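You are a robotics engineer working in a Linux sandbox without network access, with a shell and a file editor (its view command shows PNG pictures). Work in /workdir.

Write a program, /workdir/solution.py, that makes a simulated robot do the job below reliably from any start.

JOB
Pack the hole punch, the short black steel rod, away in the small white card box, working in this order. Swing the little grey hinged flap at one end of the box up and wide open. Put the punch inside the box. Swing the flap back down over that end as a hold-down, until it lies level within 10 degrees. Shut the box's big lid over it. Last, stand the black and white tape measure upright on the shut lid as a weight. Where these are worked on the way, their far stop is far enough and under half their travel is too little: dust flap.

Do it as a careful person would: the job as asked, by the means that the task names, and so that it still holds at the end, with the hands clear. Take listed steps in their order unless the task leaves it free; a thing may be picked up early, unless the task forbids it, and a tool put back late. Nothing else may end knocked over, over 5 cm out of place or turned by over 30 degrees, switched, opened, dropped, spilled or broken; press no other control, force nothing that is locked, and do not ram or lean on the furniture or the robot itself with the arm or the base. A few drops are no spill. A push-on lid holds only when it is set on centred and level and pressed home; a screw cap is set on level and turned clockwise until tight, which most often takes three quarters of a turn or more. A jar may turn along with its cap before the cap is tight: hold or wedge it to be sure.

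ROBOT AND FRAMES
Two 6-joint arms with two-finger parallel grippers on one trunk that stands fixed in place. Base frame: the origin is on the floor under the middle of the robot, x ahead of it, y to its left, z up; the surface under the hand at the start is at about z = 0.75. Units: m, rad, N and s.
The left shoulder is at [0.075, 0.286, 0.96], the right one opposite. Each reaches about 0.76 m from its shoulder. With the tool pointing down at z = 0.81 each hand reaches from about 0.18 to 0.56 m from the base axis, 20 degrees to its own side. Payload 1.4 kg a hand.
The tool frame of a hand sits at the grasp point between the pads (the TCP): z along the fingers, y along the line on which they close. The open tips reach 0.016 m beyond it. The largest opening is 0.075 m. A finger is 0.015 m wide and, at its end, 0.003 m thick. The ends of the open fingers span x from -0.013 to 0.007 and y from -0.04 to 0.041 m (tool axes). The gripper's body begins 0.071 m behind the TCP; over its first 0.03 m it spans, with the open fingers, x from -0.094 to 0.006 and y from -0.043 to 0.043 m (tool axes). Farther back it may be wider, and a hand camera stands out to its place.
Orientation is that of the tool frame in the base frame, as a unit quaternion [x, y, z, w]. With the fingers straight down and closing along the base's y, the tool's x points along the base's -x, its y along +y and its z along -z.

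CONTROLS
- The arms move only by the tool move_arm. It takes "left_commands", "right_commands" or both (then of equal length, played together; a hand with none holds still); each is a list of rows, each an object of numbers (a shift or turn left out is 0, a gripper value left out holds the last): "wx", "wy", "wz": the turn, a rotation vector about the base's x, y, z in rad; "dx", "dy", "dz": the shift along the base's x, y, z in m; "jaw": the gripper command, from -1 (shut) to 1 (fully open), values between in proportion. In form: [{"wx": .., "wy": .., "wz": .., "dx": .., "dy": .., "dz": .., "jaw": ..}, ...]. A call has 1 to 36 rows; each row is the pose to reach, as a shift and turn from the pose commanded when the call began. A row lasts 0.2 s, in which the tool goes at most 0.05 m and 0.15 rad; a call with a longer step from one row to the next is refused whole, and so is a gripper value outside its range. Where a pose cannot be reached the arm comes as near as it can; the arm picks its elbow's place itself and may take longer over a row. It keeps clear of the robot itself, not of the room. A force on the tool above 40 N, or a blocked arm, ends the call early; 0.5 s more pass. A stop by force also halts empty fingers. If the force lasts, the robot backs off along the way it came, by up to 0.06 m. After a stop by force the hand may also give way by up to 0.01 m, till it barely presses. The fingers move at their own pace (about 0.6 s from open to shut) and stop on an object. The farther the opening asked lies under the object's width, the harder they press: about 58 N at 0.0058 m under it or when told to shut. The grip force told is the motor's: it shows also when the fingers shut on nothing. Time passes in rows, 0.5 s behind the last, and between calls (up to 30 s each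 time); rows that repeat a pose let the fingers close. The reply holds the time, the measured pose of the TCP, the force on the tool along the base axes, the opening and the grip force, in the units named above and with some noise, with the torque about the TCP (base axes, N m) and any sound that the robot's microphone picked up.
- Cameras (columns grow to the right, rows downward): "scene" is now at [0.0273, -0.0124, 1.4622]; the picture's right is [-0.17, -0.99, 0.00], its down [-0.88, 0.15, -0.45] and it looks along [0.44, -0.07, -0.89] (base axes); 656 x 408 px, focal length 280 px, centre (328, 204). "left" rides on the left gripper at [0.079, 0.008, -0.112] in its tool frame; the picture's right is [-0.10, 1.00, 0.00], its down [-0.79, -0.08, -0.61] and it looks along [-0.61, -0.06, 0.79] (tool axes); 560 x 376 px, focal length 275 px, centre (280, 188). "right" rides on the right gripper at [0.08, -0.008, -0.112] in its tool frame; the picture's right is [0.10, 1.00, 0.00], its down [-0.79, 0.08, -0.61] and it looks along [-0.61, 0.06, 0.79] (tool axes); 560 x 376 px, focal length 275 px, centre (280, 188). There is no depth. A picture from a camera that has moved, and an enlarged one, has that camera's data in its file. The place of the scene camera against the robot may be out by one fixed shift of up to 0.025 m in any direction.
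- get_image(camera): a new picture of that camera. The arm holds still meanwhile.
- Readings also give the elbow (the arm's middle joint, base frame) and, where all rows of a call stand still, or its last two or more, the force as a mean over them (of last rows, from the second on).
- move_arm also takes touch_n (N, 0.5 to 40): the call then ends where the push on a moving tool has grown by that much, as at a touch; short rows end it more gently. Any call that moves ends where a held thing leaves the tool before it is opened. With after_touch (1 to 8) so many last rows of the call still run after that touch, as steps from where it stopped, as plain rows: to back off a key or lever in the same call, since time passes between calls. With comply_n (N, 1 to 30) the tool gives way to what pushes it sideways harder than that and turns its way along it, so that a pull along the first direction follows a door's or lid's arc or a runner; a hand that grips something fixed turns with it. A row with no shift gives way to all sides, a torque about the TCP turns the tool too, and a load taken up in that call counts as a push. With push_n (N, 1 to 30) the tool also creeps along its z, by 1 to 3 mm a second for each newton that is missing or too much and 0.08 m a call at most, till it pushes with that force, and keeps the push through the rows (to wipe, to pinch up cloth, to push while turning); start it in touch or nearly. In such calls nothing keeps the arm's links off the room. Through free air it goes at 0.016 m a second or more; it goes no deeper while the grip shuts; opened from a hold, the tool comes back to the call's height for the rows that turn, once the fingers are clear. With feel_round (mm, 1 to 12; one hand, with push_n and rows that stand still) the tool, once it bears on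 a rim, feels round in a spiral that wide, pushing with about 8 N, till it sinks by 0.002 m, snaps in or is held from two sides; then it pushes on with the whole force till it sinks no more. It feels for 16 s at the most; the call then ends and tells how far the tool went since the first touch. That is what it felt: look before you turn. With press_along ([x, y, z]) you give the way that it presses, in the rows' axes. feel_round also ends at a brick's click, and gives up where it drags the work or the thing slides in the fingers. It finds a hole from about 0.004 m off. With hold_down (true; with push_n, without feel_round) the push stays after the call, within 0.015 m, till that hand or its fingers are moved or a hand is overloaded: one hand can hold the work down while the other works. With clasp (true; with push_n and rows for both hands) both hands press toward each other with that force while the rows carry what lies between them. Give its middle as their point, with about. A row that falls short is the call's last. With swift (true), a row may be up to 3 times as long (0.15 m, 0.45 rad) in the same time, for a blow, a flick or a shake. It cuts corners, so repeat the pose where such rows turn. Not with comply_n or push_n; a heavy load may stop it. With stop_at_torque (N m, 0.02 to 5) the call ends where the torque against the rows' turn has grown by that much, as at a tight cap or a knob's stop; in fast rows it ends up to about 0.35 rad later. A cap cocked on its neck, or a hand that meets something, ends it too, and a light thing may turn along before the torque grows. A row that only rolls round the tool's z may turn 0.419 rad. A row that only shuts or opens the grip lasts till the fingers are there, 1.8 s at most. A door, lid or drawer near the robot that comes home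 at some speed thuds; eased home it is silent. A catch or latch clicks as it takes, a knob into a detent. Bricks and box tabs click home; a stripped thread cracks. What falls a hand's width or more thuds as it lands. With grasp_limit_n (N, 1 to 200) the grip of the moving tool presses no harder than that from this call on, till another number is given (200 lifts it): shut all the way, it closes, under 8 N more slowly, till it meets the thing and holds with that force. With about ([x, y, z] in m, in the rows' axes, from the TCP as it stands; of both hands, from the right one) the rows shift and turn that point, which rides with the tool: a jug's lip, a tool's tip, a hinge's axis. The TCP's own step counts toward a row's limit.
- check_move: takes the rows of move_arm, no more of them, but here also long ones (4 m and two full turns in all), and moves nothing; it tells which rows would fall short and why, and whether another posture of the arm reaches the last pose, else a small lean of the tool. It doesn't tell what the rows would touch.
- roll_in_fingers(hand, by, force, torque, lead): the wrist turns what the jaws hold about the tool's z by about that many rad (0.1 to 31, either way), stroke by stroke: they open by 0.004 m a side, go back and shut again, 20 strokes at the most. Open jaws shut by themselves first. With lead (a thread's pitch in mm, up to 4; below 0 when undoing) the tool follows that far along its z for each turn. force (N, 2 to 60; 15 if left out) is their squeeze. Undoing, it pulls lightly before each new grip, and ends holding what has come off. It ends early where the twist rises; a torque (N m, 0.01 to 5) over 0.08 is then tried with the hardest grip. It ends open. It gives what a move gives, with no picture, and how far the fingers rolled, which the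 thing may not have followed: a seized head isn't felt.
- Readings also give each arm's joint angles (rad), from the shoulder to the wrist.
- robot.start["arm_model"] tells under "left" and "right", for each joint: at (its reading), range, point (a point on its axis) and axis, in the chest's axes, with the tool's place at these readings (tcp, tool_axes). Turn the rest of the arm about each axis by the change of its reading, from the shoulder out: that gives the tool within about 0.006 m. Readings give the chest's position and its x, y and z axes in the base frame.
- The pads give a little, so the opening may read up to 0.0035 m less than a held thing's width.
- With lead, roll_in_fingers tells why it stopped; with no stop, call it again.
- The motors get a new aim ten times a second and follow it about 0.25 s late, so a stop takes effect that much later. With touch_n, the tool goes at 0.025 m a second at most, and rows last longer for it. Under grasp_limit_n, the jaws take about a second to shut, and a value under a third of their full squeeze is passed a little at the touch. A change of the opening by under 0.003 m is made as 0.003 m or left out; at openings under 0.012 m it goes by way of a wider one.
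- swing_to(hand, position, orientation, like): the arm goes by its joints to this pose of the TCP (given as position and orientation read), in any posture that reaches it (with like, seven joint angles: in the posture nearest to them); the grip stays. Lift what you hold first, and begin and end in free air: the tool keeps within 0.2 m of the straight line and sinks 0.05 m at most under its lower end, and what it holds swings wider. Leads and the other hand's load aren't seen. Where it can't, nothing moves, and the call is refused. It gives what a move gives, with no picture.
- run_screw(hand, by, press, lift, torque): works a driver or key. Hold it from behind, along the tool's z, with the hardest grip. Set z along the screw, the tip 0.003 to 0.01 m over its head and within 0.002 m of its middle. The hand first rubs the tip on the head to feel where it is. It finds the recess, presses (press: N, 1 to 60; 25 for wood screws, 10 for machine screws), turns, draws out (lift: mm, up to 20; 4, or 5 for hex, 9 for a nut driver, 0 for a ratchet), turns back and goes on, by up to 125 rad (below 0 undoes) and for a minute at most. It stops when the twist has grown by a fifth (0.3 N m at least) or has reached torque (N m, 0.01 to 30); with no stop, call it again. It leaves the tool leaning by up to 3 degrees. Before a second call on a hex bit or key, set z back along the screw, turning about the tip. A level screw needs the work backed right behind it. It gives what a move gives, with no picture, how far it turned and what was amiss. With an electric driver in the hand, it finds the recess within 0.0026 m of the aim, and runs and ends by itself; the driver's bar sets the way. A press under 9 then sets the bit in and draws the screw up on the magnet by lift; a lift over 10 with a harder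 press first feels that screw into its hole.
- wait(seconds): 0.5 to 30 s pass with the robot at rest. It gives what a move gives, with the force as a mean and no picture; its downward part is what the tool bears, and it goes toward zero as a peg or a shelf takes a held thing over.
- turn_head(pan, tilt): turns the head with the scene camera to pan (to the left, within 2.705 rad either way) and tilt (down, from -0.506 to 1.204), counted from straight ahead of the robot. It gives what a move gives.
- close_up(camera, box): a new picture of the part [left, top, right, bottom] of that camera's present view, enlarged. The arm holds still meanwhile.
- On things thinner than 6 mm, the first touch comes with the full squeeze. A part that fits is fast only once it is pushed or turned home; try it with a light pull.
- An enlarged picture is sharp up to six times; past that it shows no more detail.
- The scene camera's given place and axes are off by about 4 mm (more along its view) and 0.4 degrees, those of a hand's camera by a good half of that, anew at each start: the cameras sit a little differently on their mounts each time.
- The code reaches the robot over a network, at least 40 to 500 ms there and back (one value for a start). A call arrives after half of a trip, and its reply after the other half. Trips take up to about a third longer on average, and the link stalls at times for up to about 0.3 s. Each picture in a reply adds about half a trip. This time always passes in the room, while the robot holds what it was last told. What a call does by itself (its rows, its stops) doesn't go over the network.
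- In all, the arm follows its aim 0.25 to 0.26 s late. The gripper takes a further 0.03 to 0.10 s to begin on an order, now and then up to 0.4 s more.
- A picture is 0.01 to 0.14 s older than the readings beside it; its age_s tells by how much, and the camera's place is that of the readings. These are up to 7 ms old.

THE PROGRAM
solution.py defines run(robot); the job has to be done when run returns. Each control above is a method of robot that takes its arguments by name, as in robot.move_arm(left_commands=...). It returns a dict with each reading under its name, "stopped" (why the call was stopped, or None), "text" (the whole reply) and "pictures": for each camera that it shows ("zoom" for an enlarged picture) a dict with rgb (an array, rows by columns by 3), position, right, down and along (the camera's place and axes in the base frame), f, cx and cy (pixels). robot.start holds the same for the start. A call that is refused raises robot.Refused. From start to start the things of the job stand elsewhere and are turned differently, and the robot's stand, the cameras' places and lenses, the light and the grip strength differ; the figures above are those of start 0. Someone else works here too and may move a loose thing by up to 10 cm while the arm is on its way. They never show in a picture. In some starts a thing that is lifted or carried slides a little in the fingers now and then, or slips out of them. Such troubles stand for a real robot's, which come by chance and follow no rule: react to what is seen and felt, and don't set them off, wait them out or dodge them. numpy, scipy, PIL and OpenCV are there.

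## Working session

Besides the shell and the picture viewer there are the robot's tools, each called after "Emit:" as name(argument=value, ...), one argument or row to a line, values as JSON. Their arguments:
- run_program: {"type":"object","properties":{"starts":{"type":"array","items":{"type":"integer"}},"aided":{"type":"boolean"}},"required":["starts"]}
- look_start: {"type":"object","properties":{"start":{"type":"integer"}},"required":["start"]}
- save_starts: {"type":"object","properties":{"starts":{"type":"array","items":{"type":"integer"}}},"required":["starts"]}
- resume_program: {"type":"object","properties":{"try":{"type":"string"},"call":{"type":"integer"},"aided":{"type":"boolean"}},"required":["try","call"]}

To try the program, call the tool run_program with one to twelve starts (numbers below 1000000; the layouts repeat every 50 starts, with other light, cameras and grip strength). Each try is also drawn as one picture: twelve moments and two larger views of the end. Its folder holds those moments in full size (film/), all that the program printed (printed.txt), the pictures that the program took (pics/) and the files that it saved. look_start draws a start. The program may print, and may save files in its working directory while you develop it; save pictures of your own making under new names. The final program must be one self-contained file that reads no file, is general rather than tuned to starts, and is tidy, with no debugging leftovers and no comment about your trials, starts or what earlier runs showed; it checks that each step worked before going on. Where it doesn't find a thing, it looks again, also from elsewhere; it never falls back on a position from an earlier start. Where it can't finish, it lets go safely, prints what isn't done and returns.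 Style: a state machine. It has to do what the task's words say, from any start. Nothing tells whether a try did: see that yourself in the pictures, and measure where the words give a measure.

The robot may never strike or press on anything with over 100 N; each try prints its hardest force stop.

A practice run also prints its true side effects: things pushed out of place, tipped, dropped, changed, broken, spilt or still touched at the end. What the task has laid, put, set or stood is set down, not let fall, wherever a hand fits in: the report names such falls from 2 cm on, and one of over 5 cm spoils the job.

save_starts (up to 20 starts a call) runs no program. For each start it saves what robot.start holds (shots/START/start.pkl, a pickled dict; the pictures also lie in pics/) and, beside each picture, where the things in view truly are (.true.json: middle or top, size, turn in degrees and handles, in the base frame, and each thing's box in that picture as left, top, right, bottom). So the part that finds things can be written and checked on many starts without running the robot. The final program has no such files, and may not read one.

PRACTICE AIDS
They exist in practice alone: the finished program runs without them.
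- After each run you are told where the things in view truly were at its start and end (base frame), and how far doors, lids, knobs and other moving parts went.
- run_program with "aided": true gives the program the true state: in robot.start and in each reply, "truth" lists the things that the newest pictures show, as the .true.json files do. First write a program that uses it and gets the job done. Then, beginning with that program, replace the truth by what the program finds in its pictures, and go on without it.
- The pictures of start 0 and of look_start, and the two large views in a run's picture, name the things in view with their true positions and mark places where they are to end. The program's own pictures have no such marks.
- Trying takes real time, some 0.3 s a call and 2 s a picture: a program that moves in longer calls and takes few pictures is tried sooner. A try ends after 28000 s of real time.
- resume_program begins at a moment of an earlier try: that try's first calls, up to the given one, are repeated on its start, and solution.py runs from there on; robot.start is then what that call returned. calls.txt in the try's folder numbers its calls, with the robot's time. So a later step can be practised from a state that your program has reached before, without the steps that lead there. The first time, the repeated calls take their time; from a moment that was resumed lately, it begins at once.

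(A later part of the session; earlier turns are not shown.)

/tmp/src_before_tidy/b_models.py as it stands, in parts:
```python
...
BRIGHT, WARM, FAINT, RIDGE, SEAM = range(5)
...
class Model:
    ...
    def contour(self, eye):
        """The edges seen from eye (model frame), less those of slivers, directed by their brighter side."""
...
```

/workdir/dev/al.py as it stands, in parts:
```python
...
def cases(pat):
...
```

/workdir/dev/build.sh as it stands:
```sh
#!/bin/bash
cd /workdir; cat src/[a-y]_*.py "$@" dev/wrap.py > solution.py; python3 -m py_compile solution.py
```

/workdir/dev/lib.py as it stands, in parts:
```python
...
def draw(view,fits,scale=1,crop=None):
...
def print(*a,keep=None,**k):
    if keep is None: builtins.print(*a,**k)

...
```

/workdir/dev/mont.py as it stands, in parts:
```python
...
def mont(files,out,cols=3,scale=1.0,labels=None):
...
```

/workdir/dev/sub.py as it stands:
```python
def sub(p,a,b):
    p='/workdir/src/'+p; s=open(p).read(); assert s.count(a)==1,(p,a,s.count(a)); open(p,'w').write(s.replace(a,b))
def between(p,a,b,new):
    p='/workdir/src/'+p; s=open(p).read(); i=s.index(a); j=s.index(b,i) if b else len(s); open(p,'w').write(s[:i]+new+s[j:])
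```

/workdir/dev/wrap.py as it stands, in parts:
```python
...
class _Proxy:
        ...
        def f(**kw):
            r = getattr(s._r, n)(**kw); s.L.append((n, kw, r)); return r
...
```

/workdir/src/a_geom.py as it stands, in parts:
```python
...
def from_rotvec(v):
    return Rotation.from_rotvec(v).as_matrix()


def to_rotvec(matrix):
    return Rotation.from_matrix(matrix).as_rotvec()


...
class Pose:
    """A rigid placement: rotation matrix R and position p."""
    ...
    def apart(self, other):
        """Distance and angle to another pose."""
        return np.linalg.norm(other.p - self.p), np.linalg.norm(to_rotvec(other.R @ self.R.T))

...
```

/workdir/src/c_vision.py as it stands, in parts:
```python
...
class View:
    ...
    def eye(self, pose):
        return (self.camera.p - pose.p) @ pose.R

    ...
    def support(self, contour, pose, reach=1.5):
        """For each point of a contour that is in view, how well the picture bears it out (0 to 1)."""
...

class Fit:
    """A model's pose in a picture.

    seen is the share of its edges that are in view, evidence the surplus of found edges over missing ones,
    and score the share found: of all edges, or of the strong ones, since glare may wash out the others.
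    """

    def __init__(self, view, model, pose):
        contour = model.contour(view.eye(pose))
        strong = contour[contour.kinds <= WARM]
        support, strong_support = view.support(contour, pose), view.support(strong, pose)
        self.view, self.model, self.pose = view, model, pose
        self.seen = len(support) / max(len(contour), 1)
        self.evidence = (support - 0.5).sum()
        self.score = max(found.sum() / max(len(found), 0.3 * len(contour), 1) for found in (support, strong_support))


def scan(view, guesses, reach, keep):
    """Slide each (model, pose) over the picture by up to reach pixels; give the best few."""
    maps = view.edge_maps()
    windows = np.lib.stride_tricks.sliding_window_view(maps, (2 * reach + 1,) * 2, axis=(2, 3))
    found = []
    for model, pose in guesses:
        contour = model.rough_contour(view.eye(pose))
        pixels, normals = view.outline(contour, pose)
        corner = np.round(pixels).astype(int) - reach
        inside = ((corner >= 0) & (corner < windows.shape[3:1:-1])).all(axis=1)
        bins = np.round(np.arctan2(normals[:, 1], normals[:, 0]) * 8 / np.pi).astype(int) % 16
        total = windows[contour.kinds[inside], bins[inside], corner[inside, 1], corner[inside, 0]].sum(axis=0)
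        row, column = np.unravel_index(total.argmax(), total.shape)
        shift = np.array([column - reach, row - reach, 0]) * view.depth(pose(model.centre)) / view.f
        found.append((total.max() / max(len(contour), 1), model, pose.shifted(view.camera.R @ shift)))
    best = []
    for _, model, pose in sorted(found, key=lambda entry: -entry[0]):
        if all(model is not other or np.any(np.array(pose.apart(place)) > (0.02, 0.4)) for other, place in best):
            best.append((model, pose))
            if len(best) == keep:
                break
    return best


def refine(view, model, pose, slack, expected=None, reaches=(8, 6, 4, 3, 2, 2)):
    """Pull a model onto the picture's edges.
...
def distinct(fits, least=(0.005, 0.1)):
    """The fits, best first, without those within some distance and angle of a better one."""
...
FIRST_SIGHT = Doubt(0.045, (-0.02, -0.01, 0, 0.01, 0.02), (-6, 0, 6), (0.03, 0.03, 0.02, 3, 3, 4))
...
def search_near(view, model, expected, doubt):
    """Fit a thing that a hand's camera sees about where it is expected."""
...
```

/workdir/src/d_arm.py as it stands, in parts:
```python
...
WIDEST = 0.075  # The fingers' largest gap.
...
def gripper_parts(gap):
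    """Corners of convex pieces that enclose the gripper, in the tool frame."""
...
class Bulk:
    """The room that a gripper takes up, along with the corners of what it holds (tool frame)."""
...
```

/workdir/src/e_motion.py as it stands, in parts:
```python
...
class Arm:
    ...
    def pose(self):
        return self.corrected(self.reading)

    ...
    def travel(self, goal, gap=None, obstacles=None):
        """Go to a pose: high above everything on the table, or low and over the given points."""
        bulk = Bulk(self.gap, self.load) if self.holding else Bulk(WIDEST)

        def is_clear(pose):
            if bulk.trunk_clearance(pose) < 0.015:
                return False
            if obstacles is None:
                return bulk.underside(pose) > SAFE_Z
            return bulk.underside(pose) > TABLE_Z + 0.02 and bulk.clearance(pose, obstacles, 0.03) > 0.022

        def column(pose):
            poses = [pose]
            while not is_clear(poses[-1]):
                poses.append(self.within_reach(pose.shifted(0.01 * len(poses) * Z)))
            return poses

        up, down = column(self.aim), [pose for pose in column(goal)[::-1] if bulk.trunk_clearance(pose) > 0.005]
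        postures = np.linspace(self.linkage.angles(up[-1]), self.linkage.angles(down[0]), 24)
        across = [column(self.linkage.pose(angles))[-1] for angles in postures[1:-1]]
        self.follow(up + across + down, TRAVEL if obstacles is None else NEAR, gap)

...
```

View /workdir/dev/b.png

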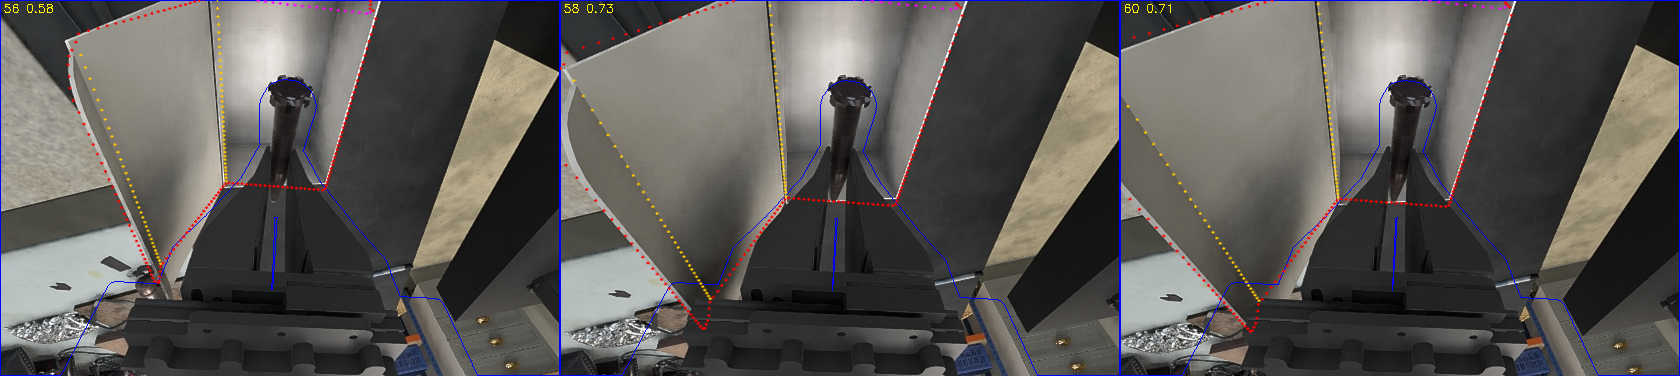

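```bash
cd /workdir/dev; python3 - <<'EOF'
from sub import *
sub('e_motion.py','if self.holding else Bulk(WIDEST)','if self.holding else Bulk(self.gap, *gripper_parts(WIDEST))')
EOF
cat > t23.py <<'EOF'
from al import *
from multiprocessing import Pool
C=[c for p in ('022','024') for c in cases(p) if c[2] not in('TAKE_PUNCH','TAKE_TAPE') and c[6] and c[0]!='022_start111']
def one(k):
    run,i,state,v,m,exp,first,old=C[k]; rng=np.random.default_rng(k); t=time.process_time(); f=best=search_near(v,m,exp,FIRST_SIGHT); t=time.process_time()-t
    if f.score<0.86:
      for _ in range(150):
        c=best.pose(m.centre); S=from_rotvec(rng.normal(size=3)*0.05); p=Pose(S@best.pose.R,c+S@(best.pose.p-c)+rng.normal(size=3)*0.006)
        g=refine(v,m,p,FIRST_SIGHT.slack,exp,(16,12,9,6,4,3,2,2))
        if g.evidence>best.evidence: best=g
    d=np.linalg.norm(best.pose((0.04,0,0.06))-f.pose((0.04,0,0.06)))
    return round(d*1000,1),round(np.degrees(f.pose.apart(best.pose)[1]),1),run,i,state,round(f.score,2),round(best.score,2),np.degrees(to_rotvec(best.pose.R@exp.R.T)).round(1),(1000*(best.pose.p-exp.p)).round(),round(t,1)
if __name__=='__main__':
    R=Pool(2).map(one,range(len(C))); print(len(R))
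    for r in R:
        if r[0]>2 or r[1]>1.5 or r[5]<0.74: print(*r)
EOF
time python3 t23.py; grep align ../runs/024_start162/notes.txt | awk -F'[][]' '$2>=30 && $2<=57'
```

```text
168
0.0 0.0 024_start153 76 RETURN_FLAP 0.73 0.73 [-0.3 -1.7  0.1] [ 4. 15. 11.] 0.7
0.5 0.4 024_start162 54 LAY_PUNCH 0.73 0.73 [ 0.7 12.3  0.3] [-7. -9. 20.] 0.6
[38]   align right [ -9.1 -11.2  -8.1] [-1.1 -0.1  1.3] 0.92 1.0
[40]   align right [ 2.5  0.4 -0.6] [-0.1 -0.   0.1] 0.91 1.0
[54]   align right [-6.9 -8.4 19.4] [ 1.  12.2  0.3] 0.73 0.64
[56]   align right [ -1.5   6.4 -25.4] [ 0.1 -0.9 -0.7] 0.58 0.75
real	2m33.395s
user	4m45.377s
sys	0m1.198s
```

```bash
cd /workdir/dev; cat > t24.py <<'EOF'
from al import *
run,i,state,v,m,exp,first,old=[c for c in cases('024_start162') if c[1]==54][0]; rng=np.random.default_rng(0); F=[]
for _ in range(200):
    c=exp(m.centre); S=from_rotvec(rng.normal(size=3)*0.04); p=Pose(S@exp.R,c+S@(exp.p-c)+rng.normal(size=3)*0.008)
    F.append(refine(v,m,p,FIRST_SIGHT.slack,exp,(16,12,9,6,4,3,2,2)))
D=distinct(F,(0.004,0.04))
for f in D[:6]: print(round(f.score,2),round(f.evidence),np.degrees(to_rotvec(f.pose.R@exp.R.T)).round(1),(1000*(f.pose.p-exp.p)).round(),sum(np.less(f.pose.apart(g.pose),(0.004,0.04)).all() for g in F))
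print('old',Fit(v,m,old).evidence)
mont([draw(v,[(m,p)]) for p in (old,D[0].pose,D[1].pose)],'a.png',3,1,['old','best','2nd'])
EOF
python3 t24.py
```

```text
0.8 50 [-2.   3.2 -0.1] [ -0. -14.   8.] 21
0.72 49 [ 1.1 12.2  0.3] [-6. -6. 19.] 4
0.74 30 [ 1.1 12.2  0.3] [-11.  -3.  -7.] 1
0.65 29 [-1.8  1.7  0.6] [ 3. -7.  9.] 3
0.67 26 [-0.2  0.3  0.1] [  1. -15.   8.] 2
0.72 24 [-3.7 -5.9  0.6] [  6. -21.   9.] 46
old 51.00467
```

View /workdir/dev/a.png

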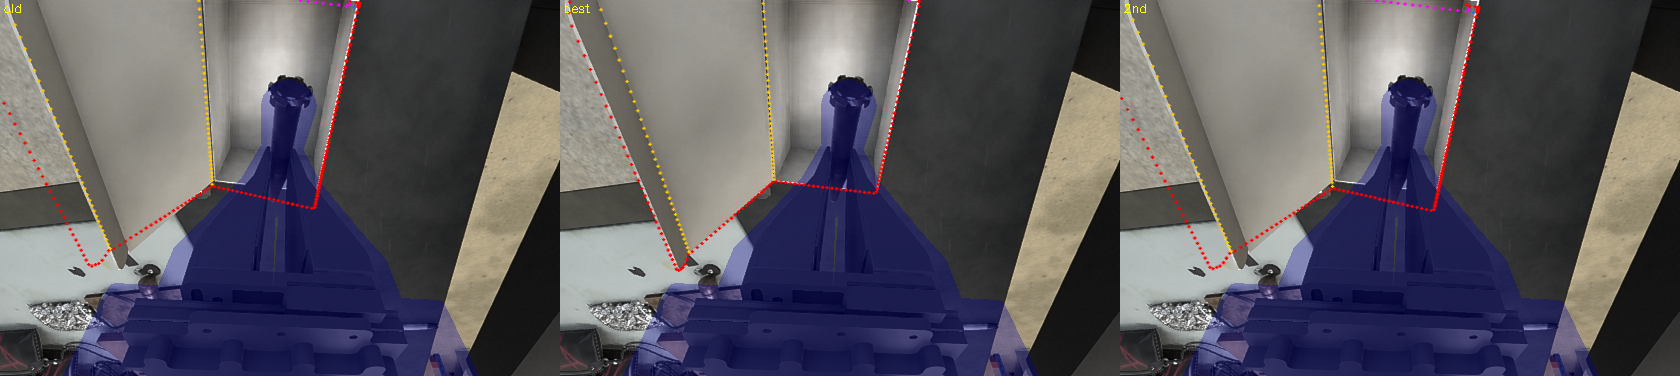

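```bash
cd /workdir/dev; python3 - <<'EOF'
from sub import *
between('c_vision.py','    reaches = (16, 12, 9, 6, 4, 3, 2, 2)\n',None,'''    fitted = partial(refine, view, model, slack=doubt.slack, expected=expected, reaches=(16, 12, 9, 6, 4, 3, 2, 2))

    def likelihood(fit):
        tilt = np.degrees(to_rotvec(fit.pose.R @ expected.R.T)[:2])
        return fit.evidence - 0.15 * tilt @ tilt

    best = max(map(fitted, starts), key=likelihood)
    for count, nudge in enumerate(np.random.default_rng(0).normal(size=(100, 6))):
        if count > 30 and best.score > 0.85:
            break
        R = from_rotvec(0.01 * doubt.slack[3] * nudge[3:]) @ (best.pose if count % 2 else expected).R
        start = Pose(R, best.pose(model.centre) - R @ model.centre + 0.004 * nudge[:3])
        best = max(best, fitted(start), key=likelihood)
    return best
''')
EOF
cat > t23.py <<'EOF'
from al import *
from multiprocessing import Pool
C=[c for p in ('018','022','024') for c in cases(p) if c[6] and c[0]!='022_start111']
def one(k):
    run,i,state,v,m,exp,first,old=C[k]; t=time.process_time(); f=search_near(v,m,exp,FIRST_SIGHT); t=time.process_time()-t; o=Fit(v,m,old)
    d=np.linalg.norm(old(m.centre)-f.pose(m.centre))
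    return round(d*1000,1),round(np.degrees(f.pose.apart(old)[1]),1),run,i,state,round(o.score,2),round(f.score,2),np.degrees(to_rotvec(f.pose.R@exp.R.T)).round(1),(1000*(f.pose.p-exp.p)).round(),round(t,1)
if __name__=='__main__':
    R=Pool(2).map(one,range(len(C))); print(len(R),max(r[-1] for r in R),np.sort([np.linalg.norm(r[7][:2]) for r in R])[-8:])
    for r in R:
        if r[0]>3 or r[1]>2 or r[6]<0.72: print(*r)
EOF
time python3 t23.py
```

```text
322 4.1 [6.6603 6.9354 6.9921 7.4041 7.6922 7.7414 8.3863 8.6023]
19.6 8.6 018_start25 89 LOOK_INSIDE 0.98 0.91 [ 4.1  3.4 -0.9] [  5. -10. -13.] 0.8
3.3 1.9 018_start32 121 STAND_TAPE 0.84 0.85 [-1.3 -1.1 -0.3] [ -4. -15.  10.] 1.7
4.9 1.0 018_start37 51 TAKE_PUNCH 0.92 0.95 [-0.8  0.1  0.9] [19. 11.  2.] 0.8
2.8 4.0 018_start37 130 TAKE_TAPE 0.95 0.94 [-4.2  3.  -2.4] [-0. -4.  3.] 1.3
15.1 5.2 018_start50 152 TAKE_TAPE 0.3 0.5 [-1.  -0.5  6.1] [ -1.  -4. -10.] 4.1
4.2 3.1 022_start104 69 LAY_PUNCH 0.86 0.9 [-1.6  1.8 -0. ] [  1. -11.   1.] 0.8
3.8 8.3 022_start104 139 TAKE_TAPE 0.92 0.91 [ 0.3 -0.7 -3.6] [21.  1.  9.] 1.3
1.9 4.2 022_start129 116 TAKE_TAPE 0.96 0.93 [ 3.4 -0.3 -0.7] [-1.  7.  7.] 1.1
2.3 3.9 022_start52 120 TAKE_TAPE 0.95 0.94 [1.8 0.9 1.9] [-13.   6.   3.] 1.3
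9.8 9.7 024_start162 54 LAY_PUNCH 0.73 0.8 [-1.7  2.9  0.3] [ -1. -15.   8.] 2.4
3.6 8.1 024_start162 133 TAKE_TAPE 0.92 0.86 [-0.8  3.6  0.1] [-6. -6.  6.] 1.2
6.9 0.1 024_start165 36 TAKE_PUNCH 0.9 0.9 [-1.6  0.   3.5] [20. 20.  2.] 0.8
3.3 0.6 024_start178 38 TAKE_PUNCH 0.91 0.9 [-0.9  0.1 -0. ] [-11.   5.   1.] 0.8
real	3m28.919s
user	6m39.536s
sys	0m2.091s
```

```bash
cd /workdir/dev; cat > t25.py <<'EOF'
# rival optima of box first sights: dump (evidence, n seen, share, score, rot, shift)
from al import *
from multiprocessing import Pool
C=[c for p in ('018','020','021','022','024') for c in cases(p) if c[6] and c[0]!='022_start111' and c[2] in('LAY_PUNCH','LOOK_INSIDE','STAND_TAPE','LOOK_AROUND')]
def one(k):
    run,i,state,v,m,exp,first,old=C[k]; rng=np.random.default_rng(0); F=[Fit(v,m,old)]
    for _ in range(70):
        R=from_rotvec(rng.normal(size=3)*0.06)@exp.R
        F.append(refine(v,m,Pose(R,old(m.centre)-R@m.centre+rng.normal(size=3)*0.007),FIRST_SIGHT.slack,exp,(16,12,9,6,4,3,2,2)))
    out=[]
    for f in distinct(F,(0.008,0.07))[:3]:
        s=v.support(m.contour(v.eye(f.pose)),f.pose); out.append((round(f.evidence),len(s),round(float(s.mean()),2),round(float(f.score),2),np.degrees(to_rotvec(f.pose.R@exp.R.T)).round().astype(int).tolist(),(1000*(f.pose.p-exp.p)).round().astype(int).tolist()))
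    return run,i,state,out
if __name__=='__main__':
    R=Pool(2).map(one,range(len(C))); print(len(R))
    for run,i,state,o in R:
        if len(o)>1 and o[0][0]-o[1][0]<12: print(run,i,state,*o[:2],sep=' ')
EOF
time python3 t25.py
```

```text
92
018_start25 89 LOOK_INSIDE (76, 199, 0.88, 0.88, [3, 5, -1], [1, -16, 11]) (67, 217, 0.81, 0.91, [4, 3, -1], [5, -10, -13])
018_start32 121 STAND_TAPE (47, 131, 0.86, 0.86, [-1, -1, 0], [-3, -15, 10]) (46, 131, 0.85, 0.85, [16, -6, 0], [-1, -14, 16])
018_start55 83 LAY_PUNCH (61, 166, 0.87, 0.87, [2, 5, 1], [-5, 1, 0]) (53, 259, 0.7, 0.7, [2, 8, 1], [-7, 10, 0])
018_start77 55 LAY_PUNCH (55, 181, 0.8, 0.8, [5, 11, -2], [-16, -21, 12]) (55, 140, 0.89, 0.89, [5, 5, -2], [-10, -19, 10])
020_start25 18 LOOK_INSIDE (71, 168, 0.93, 0.94, [3, 5, -1], [-1, -17, 12]) (64, 206, 0.81, 0.92, [4, 3, -1], [4, -10, -14])
020_start25 36 LOOK_AROUND (65, 145, 0.95, 0.95, [-5, 6, -2], [-6, -19, -22]) (61, 137, 0.95, 0.95, [-2, 8, -2], [-5, -16, -2])
020_start25 78 LOOK_INSIDE (63, 212, 0.8, 0.91, [5, 3, -1], [3, -7, -14]) (59, 130, 0.95, 0.96, [-1, -3, -1], [6, -17, 2])
020_start25 82 LOOK_AROUND (70, 155, 0.95, 0.95, [-5, 5, -2], [-10, -16, -40]) (67, 150, 0.95, 0.95, [-5, 5, -2], [-8, -16, -24])
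020_start25 141 LOOK_INSIDE (62, 215, 0.79, 0.89, [5, 4, -1], [1, -5, -17]) (61, 135, 0.95, 0.96, [-2, -4, -2], [7, -17, -1])
020_start25 153 LOOK_AROUND (69, 151, 0.96, 0.96, [-4, 6, -2], [-9, -15, -29]) (67, 147, 0.96, 0.96, [-4, 6, -2], [-6, -15, -16])
021_start25 12 LOOK_INSIDE (72, 188, 0.88, 0.9, [3, 5, -1], [-2, -16, 11]) (65, 144, 0.95, 0.97, [-1, -3, -1], [6, -19, 1])
021_start25 34 LOOK_INSIDE (67, 189, 0.86, 0.9, [3, 4, -1], [-1, -16, 11]) (66, 147, 0.95, 0.96, [0, -3, -1], [6, -18, 1])
021_start25 56 LOOK_INSIDE (67, 154, 0.93, 0.95, [2, -1, -1], [6, -15, 0]) (57, 192, 0.8, 0.84, [4, 3, -1], [0, -13, 11])
021_start25 183 STAND_TAPE (76, 169, 0.95, 0.95, [-2, -6, 0], [6, -10, 2]) (71, 154, 0.96, 0.98, [0, 0, 0], [-1, -7, 3])
024_start162 54 LAY_PUNCH (51, 220, 0.73, 0.73, [1, 12, 0], [-7, -8, 19]) (49, 167, 0.8, 0.8, [-2, 3, 0], [0, -13, 8])
024_start165 145 STAND_TAPE (71, 152, 0.96, 0.99, [-3, 0, -2], [0, -8, 2]) (66, 181, 0.87, 0.87, [-6, 2, -2], [-2, -11, 7])
real	1m45.294s
user	3m9.051s
sys	0m1.534s
```

```bash
cd /workdir/dev; python3 - <<'EOF'
from sub import *
between('c_vision.py','class Fit:','def scan(','''class Fit:
    """A model's pose in a picture.

    seen is the share of its edges that are in view, found the share of those that the picture bears out, and
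    evidence their surplus over the missing ones.  score is like found, but forgives weak edges lost in glare.
    """

    def __init__(self, view, model, pose):
        contour = model.contour(view.eye(pose))
        support, strong = view.support(contour, pose), view.support(contour[contour.kinds <= WARM], pose)
        fewest = max(0.3 * len(contour), 1)
        self.view, self.model, self.pose = view, model, pose
        self.seen = len(support) / max(len(contour), 1)
        self.found = support.sum() / max(len(support), fewest)
        self.evidence = (support - 0.5).sum()
        self.score = max(self.found, strong.sum() / max(len(strong), fewest))


''')
sub('c_vision.py','return fit.evidence - 0.15 * tilt @ tilt','return fit.evidence + 120 * fit.found - 0.25 * tilt @ tilt')
EOF
sed -i "s/('018','022','024')/('018','021','022','024')/" t23.py; time python3 t23.py
```

```text
339 5.0 [6.6603 6.9354 6.9921 7.4041 7.6922 7.7414 8.3863 8.6023]
40.8 1.8 018_start25 39 TAKE_PUNCH 0.86 0.89 [-2.1 -0.2 -1.7] [ -9. -12.   3.] 1.0
3.1 2.7 018_start32 121 STAND_TAPE 0.84 0.86 [-0.1 -2.8  0.8] [ -2. -15.  10.] 3.0
3.9 1.0 018_start37 51 TAKE_PUNCH 0.92 0.94 [-0.7  0.1  1. ] [19. 10.  2.] 1.0
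1.8 3.7 018_start37 130 TAKE_TAPE 0.95 0.94 [ 1.3 -0.8  1.3] [5. 1. 1.] 1.6
15.1 5.2 018_start50 152 TAKE_TAPE 0.3 0.5 [-1.  -0.5  6.1] [ -1.  -4. -10.] 5.0
9.8 8.0 021_start25 34 LOOK_INSIDE 0.88 0.96 [-0.5 -3.1 -1.4] [  7. -18.   1.] 1.0
11.6 0.5 021_start25 64 TAKE_PUNCH 0.9 0.94 [-1.2  1.6 -1.1] [ -5. -22.  -8.] 1.1
4.2 3.1 022_start104 69 LAY_PUNCH 0.86 0.9 [-1.6  1.8 -0. ] [  1. -11.   1.] 1.3
3.8 8.3 022_start104 139 TAKE_TAPE 0.92 0.91 [ 0.3 -0.7 -3.6] [21.  1.  9.] 1.7
1.9 4.2 022_start129 116 TAKE_TAPE 0.96 0.93 [ 3.4 -0.3 -0.7] [-1.  7.  7.] 1.9
2.3 3.9 022_start52 120 TAKE_TAPE 0.95 0.94 [1.8 0.9 1.9] [-13.   6.   3.] 1.5
9.7 9.9 024_start162 54 LAY_PUNCH 0.73 0.8 [-1.8  2.8  0.2] [ -0. -15.   8.] 3.4
3.6 8.1 024_start162 133 TAKE_TAPE 0.92 0.86 [-0.8  3.5  0.1] [-6. -6.  6.] 1.6
6.9 0.1 024_start165 36 TAKE_PUNCH 0.9 0.9 [-1.6  0.   3.5] [20. 20.  2.] 1.2
3.3 0.6 024_start178 38 TAKE_PUNCH 0.91 0.9 [-0.9  0.1 -0. ] [-11.   5.   1.] 1.1
real	4m54.266s
user	9m5.128s
sys	0m2.885s
```

```bash
cd /workdir; dev/build.sh
```

```text
(no output)
```

Emit:
run_program(
  starts=[153,162,200,201,205,207,209,213,216,218,222,234],
  aided=true,
)

```text
start 153: the program ran to its end; ended at 299 s after 156 calls; force stops 0; side effects: none; picture: runs/025_start153/film.png
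truly, at the start (base frame, m): dust flap middle [0.48, -0.026, 0.812], turned to -0.0 degrees (shut -5.0, open 130.0); hole punch middle [0.382, -0.177, 0.756], turned 0.0 degrees; small white box top [0.481, 0.028, 0.753], turned -94.0 degrees; box lid middle [0.545, 0.024, 0.86], turned to 110.0 degrees (shut 0.0, open 150.0); tape measure middle [0.466, 0.428, 0.783], turned 136.0 degrees; small box middle [0.481, 0.028, 0.781], turned -94.0 degrees; wrist strap tab middle [0.55, 0.107, 0.753], turned -90.0 degrees; new wrist strap middle [0.55, -0.016, 0.752]; marking pen middle [0.313, 0.45, 0.755], turned -90.0 degrees; polish sponge middle [0.555, -0.29, 0.766]
truly, at the end (base frame, m): box lid middle [0.48, 0.036, 0.813], turned to -0.0 degrees (shut 0.0, open 150.0); tape measure middle [0.486, 0.034, 0.849], turned 179.0 degrees; small box middle [0.487, 0.036, 0.781], turned -96.0 degrees; marking pen middle [0.313, 0.45, 0.755], turned -90.0 degrees; polish sponge middle [0.555, -0.29, 0.766]
truly, parts that move: dust flap turns from -5 (shut) to 130 (open) degrees: -0 at the start, -5 to 130 on the way, -5 at the end; box lid turns from 0 (shut) to 150 (open) degrees: 110 at the start, -0 to 110.6 on the way, -0 at the end; strap end turns from -70 (shut) to 70 (open) degrees: -0 at the start, -0 to -0 on the way, -0 at the end; pouch mouth turns from 0 (shut) to 26 (open) degrees: -0 at the start, -0 to -0 on the way, -0 at the end

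start 162: the program ran to its end; ended at 322 s after 174 calls; force stops 0; side effects: none; picture: runs/025_start162/film.png
truly, at the start (base frame, m): dust flap middle [0.369, -0.075, 0.812], turned to -0.0 degrees (shut -5.0, open 130.0); hole punch middle [0.332, -0.227, 0.756], turned 0.0 degrees; small white box top [0.383, -0.023, 0.753], turned -107.0 degrees; box lid middle [0.444, -0.042, 0.86], turned to 110.0 degrees (shut 0.0, open 150.0); tape measure middle [0.334, 0.325, 0.783], turned 105.0 degrees; small box middle [0.383, -0.023, 0.781], turned -107.0 degrees; new wrist strap middle [0.5, -0.066, 0.752]; wrist strap tab middle [0.5, 0.057, 0.753], turned -90.0 degrees; strap end middle [0.5, 0.024, 0.752], turned to 0.0 degrees (shut -70.0, open 70.0); polish sponge middle [0.505, -0.34, 0.766]; marking pen middle [0.263, 0.4, 0.755], turned -90.0 degrees
truly, at the end (base frame, m): dust flap middle [0.377, -0.084, 0.811], turned to -5.0 degrees (shut -5.0, open 130.0); box lid middle [0.382, -0.029, 0.813], turned to -0.0 degrees (shut 0.0, open 150.0); tape measure middle [0.39, -0.033, 0.849], turned 0.0 degrees; small box middle [0.389, -0.031, 0.781], turned -105.0 degrees; marking pen middle [0.263, 0.4, 0.755], turned -90.0 degrees; polish sponge middle [0.505, -0.34, 0.766]; strapless pouch middle [0.538, 0.508, 0.776], turned -87.0 degrees; pouch mouth middle [0.545, 0.508, 0.793], turned to -0.0 degrees (shut 0.0, open 26.0)
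truly, parts that move: dust flap turns from -5 (shut) to 130 (open) degrees: -0 at the start, -5 to 126.8 on the way, -5 at the end; box lid turns from 0 (shut) to 150 (open) degrees: 110 at the start, -0 to 110.2 on the way, -0 at the end; strap end turns from -70 (shut) to 70 (open) degrees: 0 at the start, 0 to 0 on the way, 0 at the end; pouch mouth turns from 0 (shut) to 26 (open) degrees: -0 at the start, -0 to -0 on the way, -0 at the end; strap end turns from -70 (shut) to 70 (open) degrees: 0 at the start, 0 to 0 on the way, 0 at the end; strap end turns from -70 (shut) to 70 (open) degrees: -0 at the start, -0 to -0 on the way, -0 at the end; zip slider slides from 0 (shut) to 127 (open) mm: 0 at the start, 0 to 0 on the way, 0 at the end
[30] OPEN_FLAP: the right arm stopped: stopped in row 8 (right hand): the held thing left the tool; the commanded pose is now the measured one

start 200: the program ran to its end; ended at 280 s after 146 calls; force stops 0; side effects: none; picture: runs/025_start200/film.png
truly, at the start (base frame, m): dust flap middle [0.373, -0.028, 0.812], turned to -0.0 degrees (shut -5.0, open 130.0); hole punch middle [0.382, -0.277, 0.756], turned 0.0 degrees; small white box top [0.424, -0.009, 0.753], turned -162.0 degrees; box lid middle [0.444, -0.07, 0.86], turned to 110.0 degrees (shut 0.0, open 150.0); tape measure middle [0.386, 0.259, 0.783], turned 147.0 degrees; small box middle [0.424, -0.009, 0.781], turned -162.0 degrees; marking pen middle [0.313, 0.35, 0.755], turned -90.0 degrees; new wrist strap middle [0.55, -0.116, 0.752]; wrist strap tab middle [0.55, 0.007, 0.753], turned -90.0 degrees; strap end middle [0.55, -0.026, 0.752], turned to 0.0 degrees (shut -70.0, open 70.0); polish sponge middle [0.555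, -0.39, 0.766]
truly, at the end (base frame, m): dust flap middle [0.36, 0.007, 0.811], turned to -5.0 degrees (shut -5.0, open 130.0); box lid middle [0.406, 0.037, 0.813], turned to -0.0 degrees (shut 0.0, open 150.0); tape measure middle [0.412, 0.03, 0.849], turned 179.0 degrees; small box middle [0.409, 0.031, 0.781], turned -156.0 degrees; marking pen middle [0.313, 0.35, 0.755], turned -90.0 degrees; polish sponge middle [0.555, -0.39, 0.766]
truly, parts that move: dust flap turns from -5 (shut) to 130 (open) degrees: -0 at the start, -5 to 130 on the way, -5 at the end; box lid turns from 0 (shut) to 150 (open) degrees: 110 at the start, -0 to 110.2 on the way, -0 at the end; strap end turns from -70 (shut) to 70 (open) degrees: 0 at the start, 0 to 0 on the way, 0 at the end; pouch mouth turns from 0 (shut) to 26 (open) degrees: -0 at the start, -0 to -0 on the way, -0 at the end
[10] RAISE_FLAP: the left hand does not see the thing where it was

start 201: the program ran to its end; ended at 266 s after 146 calls; force stops 0; side effects: none; picture: runs/025_start201/film.png
truly, at the start (base frame, m): dust flap middle [0.403, -0.106, 0.812], turned to -0.0 degrees (shut -5.0, open 130.0); hole punch middle [0.382, -0.277, 0.756], turned 0.0 degrees; small white box top [0.375, -0.06, 0.753], turned -61.0 degrees; box lid middle [0.431, -0.029, 0.86], turned to 110.0 degrees (shut 0.0, open 150.0); tape measure middle [0.429, 0.102, 0.783], turned -134.0 degrees; small box middle [0.375, -0.06, 0.781], turned -61.0 degrees; new wrist strap middle [0.55, -0.116, 0.752]; polish sponge middle [0.555, -0.39, 0.766]; marking pen middle [0.313, 0.35, 0.755], turned -90.0 degrees
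truly, at the end (base frame, m): box lid middle [0.371, -0.061, 0.813], turned to -0.0 degrees (shut 0.0, open 150.0); tape measure middle [0.378, -0.056, 0.849], turned 60.0 degrees; small box middle [0.377, -0.057, 0.781], turned -60.0 degrees; marking pen middle [0.313, 0.35, 0.755], turned -90.0 degrees; polish sponge middle [0.555, -0.39, 0.766]
truly, parts that move: dust flap turns from -5 (shut) to 130 (open) degrees: -0 at the start, -5 to 125.3 on the way, -5 at the end; box lid turns from 0 (shut) to 150 (open) degrees: 110 at the start, -0 to 110.1 on the way, -0 at the end; strap end turns from -70 (shut) to 70 (open) degrees: 0 at the start, 0 to 0 on the way, 0 at the end; pouch mouth turns from 0 (shut) to 26 (open) degrees: -0 at the start, -0 to -0 on the way, -0 at the end

start 205: the program ran to its end; ended at 308 s after 188 calls; force stops 0; side effects: none; picture: runs/025_start205/film.png
truly, at the start (base frame, m): dust flap middle [0.375, 0.029, 0.812], turned to -0.0 degrees (shut -5.0, open 130.0); hole punch middle [0.382, -0.177, 0.756], turned 0.0 degrees; small white box top [0.381, 0.083, 0.753], turned -99.0 degrees; box lid middle [0.444, 0.073, 0.86], turned to 110.0 degrees (shut 0.0, open 150.0); tape measure middle [0.414, 0.295, 0.783], turned -179.0 degrees; small box middle [0.381, 0.083, 0.781], turned -99.0 degrees; marking pen middle [0.313, 0.45, 0.755], turned -90.0 degrees; wrist strap tab middle [0.55, 0.107, 0.753], turned -90.0 degrees; new wrist strap middle [0.55, -0.016, 0.752]
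truly, at the end (base frame, m): dust flap middle [0.387, 0.03, 0.811], turned to -1.8 degrees (shut -5.0, open 130.0); box lid middle [0.381, 0.085, 0.813], turned to -0.0 degrees (shut 0.0, open 150.0); tape measure middle [0.391, 0.082, 0.849], turned 179.0 degrees; small box middle [0.388, 0.084, 0.781], turned -94.0 degrees; marking pen middle [0.313, 0.45, 0.755], turned -90.0 degrees; polish sponge middle [0.555, -0.29, 0.766]
truly, parts that move: dust flap turns from -5 (shut) to 130 (open) degrees: -0 at the start, -1.8 to 128.7 on the way, -1.8 at the end; box lid turns from 0 (shut) to 150 (open) degrees: 110 at the start, -0 to 110.1 on the way, -0 at the end; strap end turns from -70 (shut) to 70 (open) degrees: 0 at the start, 0 to 0 on the way, 0 at the end; pouch mouth turns from 0 (shut) to 26 (open) degrees: -0 at the start, -0 to -0 on the way, -0 at the end
[62] LAY_PUNCH: the right arm stopped: stopped in row 4 (right hand): the held thing left the tool; the commanded pose is now the measured one

start 207: the program ran to its end; ended at 274 s after 155 calls; force stops 0; side effects: none; picture: runs/025_start207/film.png
truly, at the start (base frame, m): dust flap middle [0.401, -0.029, 0.812], turned to -0.0 degrees (shut -5.0, open 130.0); hole punch middle [0.332, -0.177, 0.756], turned 0.0 degrees; small white box top [0.383, 0.022, 0.753], turned -73.0 degrees; box lid middle [0.444, 0.041, 0.86], turned to 110.0 degrees (shut 0.0, open 150.0); tape measure middle [0.385, 0.29, 0.783], turned 110.0 degrees; small box middle [0.383, 0.022, 0.781], turned -73.0 degrees; wrist strap tab middle [0.5, 0.107, 0.753], turned -90.0 degrees; new wrist strap middle [0.5, -0.016, 0.752]; polish sponge middle [0.505, -0.29, 0.766]; marking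 pen middle [0.263, 0.45, 0.755], turned -90.0 degrees; polish tin middle [0.6, -0.31, 0.759], turned -90.0 degrees; leather blank middle [0.663, 0.226, 0.751], turned -90.0 degrees
truly, at the end (base frame, m): box lid middle [0.386, 0.001, 0.813], turned to -0.0 degrees (shut 0.0, open 150.0); tape measure middle [0.394, 0.004, 0.849], turned 179.0 degrees; small box middle [0.392, 0.004, 0.781], turned -70.0 degrees; marking pen middle [0.263, 0.45, 0.755], turned -90.0 degrees; polish sponge middle [0.505, -0.29, 0.766]; strapless pouch middle [0.538, 0.558, 0.776], turned -87.0 degrees; pouch mouth middle [0.545, 0.558, 0.793], turned to -0.0 degrees (shut 0.0, open 26.0)
truly, parts that move: dust flap turns from -5 (shut) to 130 (open) degrees: -0 at the start, -5 to 130 on the way, -5 at the end; box lid turns from 0 (shut) to 150 (open) degrees: 110 at the start, -0 to 110.2 on the way, -0 at the end; pouch mouth turns from 0 (shut) to 26 (open) degrees: -0 at the start, -0 to -0 on the way, -0 at the end; strap end turns from -70 (shut) to 70 (open) degrees: -0 at the start, -0 to -0 on the way, 0 at the end

start 209: the program ran to its end; ended at 264 s after 138 calls; force stops 0; side effects: none; picture: runs/025_start209/film.png
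truly, at the start (base frame, m): dust flap middle [0.423, -0.083, 0.812], turned to -0.0 degrees (shut -5.0, open 130.0); hole punch middle [0.382, -0.277, 0.756], turned 0.0 degrees; small white box top [0.381, -0.048, 0.753], turned -42.0 degrees; box lid middle [0.424, 0.0, 0.86], turned to 110.0 degrees (shut 0.0, open 150.0); tape measure middle [0.48, 0.235, 0.783], turned -1.0 degrees; small box middle [0.381, -0.048, 0.781], turned -42.0 degrees; new wrist strap middle [0.55, -0.116, 0.752]; polish sponge middle [0.555, -0.39, 0.766]; marking pen middle [0.313, 0.35, 0.755], turned -90.0 degrees; wrist strap tab middle [0.55, 0.007, 0.753], turned -90.0 degrees
truly, at the end (base frame, m): box lid middle [0.387, -0.06, 0.813], turned to -0.0 degrees (shut 0.0, open 150.0); tape measure middle [0.39, -0.056, 0.849], turned 0.0 degrees; small box middle [0.392, -0.054, 0.781], turned -41.0 degrees; marking pen middle [0.313, 0.35, 0.755], turned -90.0 degrees; polish sponge middle [0.555, -0.39, 0.766]
truly, parts that move: dust flap turns from -5 (shut) to 130 (open) degrees: -0 at the start, -5 to 130 on the way, -5 at the end; box lid turns from 0 (shut) to 150 (open) degrees: 110 at the start, -0 to 110.3 on the way, -0 at the end; strap end turns from -70 (shut) to 70 (open) degrees: -0 at the start, -0 to -0 on the way, 0 at the end; pouch mouth turns from 0 (shut) to 26 (open) degrees: -0 at the start, -0 to -0 on the way, -0 at the end; strap end turns from -70 (shut) to 70 (open) degrees: 0 at the start, 0 to 0 on the way, 0 at the end; strap end turns from -70 (shut) to 70 (open) degrees: -0 at the start, -0 to -0 on the way, -0 at the end

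start 213: the program ran to its end; ended at 256 s after 147 calls; force stops 0; side effects: none; picture: runs/025_start213/film.png
truly, at the start (base frame, m): dust flap middle [0.485, -0.049, 0.812], turned to -0.0 degrees (shut -5.0, open 130.0); hole punch middle [0.482, -0.228, 0.756], turned 0.0 degrees; small white box top [0.483, 0.005, 0.753], turned -90.0 degrees; box lid middle [0.547, 0.005, 0.86], turned to 110.0 degrees (shut 0.0, open 150.0); tape measure middle [0.49, 0.269, 0.783], turned 22.0 degrees; small box middle [0.483, 0.005, 0.781], turned -90.0 degrees; marking pen middle [0.413, 0.4, 0.755], turned -90.0 degrees; new wrist strap middle [0.65, -0.066, 0.752]
truly, at the end (base frame, m): box lid middle [0.48, -0.006, 0.813], turned to -0.0 degrees (shut 0.0, open 150.0); tape measure middle [0.49, -0.008, 0.849], turned 2.0 degrees; small box middle [0.487, -0.006, 0.781], turned -89.0 degrees; marking pen middle [0.413, 0.4, 0.755], turned -90.0 degrees
truly, parts that move: dust flap turns from -5 (shut) to 130 (open) degrees: -0 at the start, -5 to 130 on the way, -5 at the end; box lid turns from 0 (shut) to 150 (open) degrees: 110 at the start, -0 to 110.1 on the way, -0 at the end; strap end turns from -70 (shut) to 70 (open) degrees: 0 at the start, 0 to 0 on the way, 0 at the end; pouch mouth turns from 0 (shut) to 26 (open) degrees: -0 at the start, -0 to -0 on the way, -0 at the end

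start 216: the program ran to its end; ended at 303 s after 155 calls; force stops 0; side effects: none; picture: runs/025_start216/film.png
truly, at the start (base frame, m): dust flap middle [0.481, 0.038, 0.812], turned to -0.0 degrees (shut -5.0, open 130.0); hole punch middle [0.382, -0.177, 0.756], turned 0.0 degrees; small white box top [0.473, 0.091, 0.753], turned -83.0 degrees; box lid middle [0.537, 0.098, 0.86], turned to 110.0 degrees (shut 0.0, open 150.0); tape measure middle [0.442, 0.358, 0.783], turned -59.0 degrees; small box middle [0.473, 0.091, 0.781], turned -83.0 degrees; marking pen middle [0.313, 0.45, 0.755], turned -90.0 degrees; new wrist strap middle [0.55, -0.016, 0.752]; polish sponge middle [0.555, -0.29, 0.766]
truly, at the end (base frame, m): box lid middle [0.477, 0.068, 0.813], turned to -0.0 degrees (shut 0.0, open 150.0); tape measure middle [0.487, 0.069, 0.849], turned 75.0 degrees; small box middle [0.484, 0.069, 0.781], turned -79.0 degrees; marking pen middle [0.313, 0.45, 0.755], turned -90.0 degrees; polish sponge middle [0.555, -0.29, 0.766]
truly, parts that move: dust flap turns from -5 (shut) to 130 (open) degrees: -0 at the start, -5 to 130 on the way, -5 at the end; box lid turns from 0 (shut) to 150 (open) degrees: 110 at the start, -0 to 110.1 on the way, -0 at the end; strap end turns from -70 (shut) to 70 (open) degrees: -0 at the start, -0 to -0 on the way, -0 at the end; pouch mouth turns from 0 (shut) to 26 (open) degrees: -0 at the start, -0 to -0 on the way, -0 at the end; strap end turns from -70 (shut) to 70 (open) degrees: 0 at the start, 0 to 0 on the way, 0 at the end; strap end turns from -70 (shut) to 70 (open) degrees: -0 at the start, -0 to -0 on the way, -0 at the end

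start 218: the program ran to its end; ended at 246 s after 156 calls; force stops 0; side effects: none; picture: runs/025_start218/film.png
truly, at the start (base frame, m): dust flap middle [0.341, 0.06, 0.812], turned to -0.0 degrees (shut -5.0, open 130.0); hole punch middle [0.382, -0.177, 0.756], turned 0.0 degrees; small white box top [0.352, 0.113, 0.753], turned -104.0 degrees; box lid middle [0.414, 0.097, 0.86], turned to 110.0 degrees (shut 0.0, open 150.0); tape measure middle [0.467, 0.29, 0.783], turned -129.0 degrees; small box middle [0.352, 0.113, 0.781], turned -104.0 degrees; marking pen middle [0.313, 0.45, 0.755], turned -90.0 degrees; wrist strap tab middle [0.55, 0.107, 0.753], turned -90.0 degrees; new wrist strap middle [0.55, -0.016, 0.752]
truly, at the end (base frame, m): dust flap middle [0.347, 0.054, 0.811], turned to -5.0 degrees (shut -5.0, open 130.0); box lid middle [0.35, 0.109, 0.813], turned to -0.0 degrees (shut 0.0, open 150.0); tape measure middle [0.357, 0.105, 0.849], turned 179.0 degrees; small box middle [0.357, 0.108, 0.781], turned -102.0 degrees; marking pen middle [0.313, 0.45, 0.755], turned -90.0 degrees; polish sponge middle [0.555, -0.29, 0.766]
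truly, parts that move: dust flap turns from -5 (shut) to 130 (open) degrees: -0 at the start, -5 to 120.5 on the way, -5 at the end; box lid turns from 0 (shut) to 150 (open) degrees: 110 at the start, -0 to 110.1 on the way, -0 at the end; strap end turns from -70 (shut) to 70 (open) degrees: 0 at the start, 0 to 0 on the way, 0 at the end; pouch mouth turns from 0 (shut) to 26 (open) degrees: -0 at the start, -0 to -0 on the way, -0 at the end

start 222: the program ran to its end; ended at 272 s after 146 calls; force stops 0; side effects: none; picture: runs/025_start222/film.png
truly, at the start (base frame, m): dust flap middle [0.42, -0.038, 0.812], turned to -0.0 degrees (shut -5.0, open 130.0); hole punch middle [0.332, -0.227, 0.756], turned 0.0 degrees; small white box top [0.385, 0.003, 0.753], turned -52.0 degrees; box lid middle [0.436, 0.042, 0.86], turned to 110.0 degrees (shut 0.0, open 150.0); tape measure middle [0.322, 0.178, 0.783], turned -81.0 degrees; small box middle [0.385, 0.003, 0.781], turned -52.0 degrees; new wrist strap middle [0.5, -0.066, 0.752]; polish sponge middle [0.505, -0.34, 0.766]; marking pen middle [0.263, 0.4, 0.755], turned -90.0 degrees; polish tin middle [0.6, -0.36, 0.759], turned -90.0 degrees
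truly, at the end (base frame, m): box lid middle [0.387, -0.008, 0.813], turned to -0.0 degrees (shut 0.0, open 150.0); tape measure middle [0.394, -0.006, 0.849], turned -1.0 degrees; small box middle [0.392, -0.004, 0.781], turned -52.0 degrees; marking pen middle [0.263, 0.4, 0.755], turned -90.0 degrees; polish sponge middle [0.505, -0.34, 0.766]; strapless pouch middle [0.538, 0.508, 0.776], turned -87.0 degrees; pouch mouth middle [0.545, 0.508, 0.793], turned to -0.0 degrees (shut 0.0, open 26.0)
truly, parts that move: dust flap turns from -5 (shut) to 130 (open) degrees: -0 at the start, -5 to 130 on the way, -5 at the end; box lid turns from 0 (shut) to 150 (open) degrees: 110 at the start, -0 to 110.1 on the way, -0 at the end; pouch mouth turns from 0 (shut) to 26 (open) degrees: -0 at the start, -0 to -0 on the way, -0 at the end; strap end turns from -70 (shut) to 70 (open) degrees: -0 at the start, -0 to -0 on the way, -0 at the end; strap end turns from -70 (shut) to 70 (open) degrees: 0 at the start, 0 to 0 on the way, 0 at the end; strap end turns from -70 (shut) to 70 (open) degrees: -0 at the start, -0 to -0 on the way, -0 at the end

start 234: the program ran to its end; ended at 315 s after 174 calls; force stops 0; side effects: none; picture: runs/025_start234/film.png
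truly, at the start (base frame, m): dust flap middle [0.416, -0.013, 0.812], turned to -0.0 degrees (shut -5.0, open 130.0); hole punch middle [0.382, -0.227, 0.756], turned 0.0 degrees; small white box top [0.41, 0.041, 0.753], turned -86.0 degrees; box lid middle [0.474, 0.045, 0.86], turned to 110.0 degrees (shut 0.0, open 150.0); tape measure middle [0.351, 0.296, 0.783], turned 100.0 degrees; small box middle [0.41, 0.041, 0.781], turned -86.0 degrees; marking pen middle [0.313, 0.4, 0.755], turned -90.0 degrees; new wrist strap middle [0.55, -0.066, 0.752]; polish sponge middle [0.555, -0.34, 0.766]
truly, at the end (base frame, m): box lid middle [0.41, 0.029, 0.813], turned to -0.0 degrees (shut 0.0, open 150.0); tape measure middle [0.418, 0.027, 0.849], turned -1.0 degrees; small box middle [0.417, 0.03, 0.781], turned -85.0 degrees; marking pen middle [0.313, 0.4, 0.755], turned -90.0 degrees; polish sponge middle [0.555, -0.34, 0.766]
truly, parts that move: dust flap turns from -5 (shut) to 130 (open) degrees: -0 at the start, -5 to 130 on the way, -5 at the end; box lid turns from 0 (shut) to 150 (open) degrees: 110 at the start, -0 to 110.1 on the way, -0 at the end; strap end turns from -70 (shut) to 70 (open) degrees: 0 at the start, 0 to 0 on the way, 0 at the end; pouch mouth turns from 0 (shut) to 26 (open) degrees: -0 at the start, -0 to -0 on the way, -0 at the end; zip slider slides from 0 (shut) to 127 (open) mm: 0 at the start, 0 to 0 on the way, 0 at the end
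[56] LAY_PUNCH: the right arm stopped: stopped in row 1 (right hand): the held thing left the tool; the commanded pose is now the measured one
```

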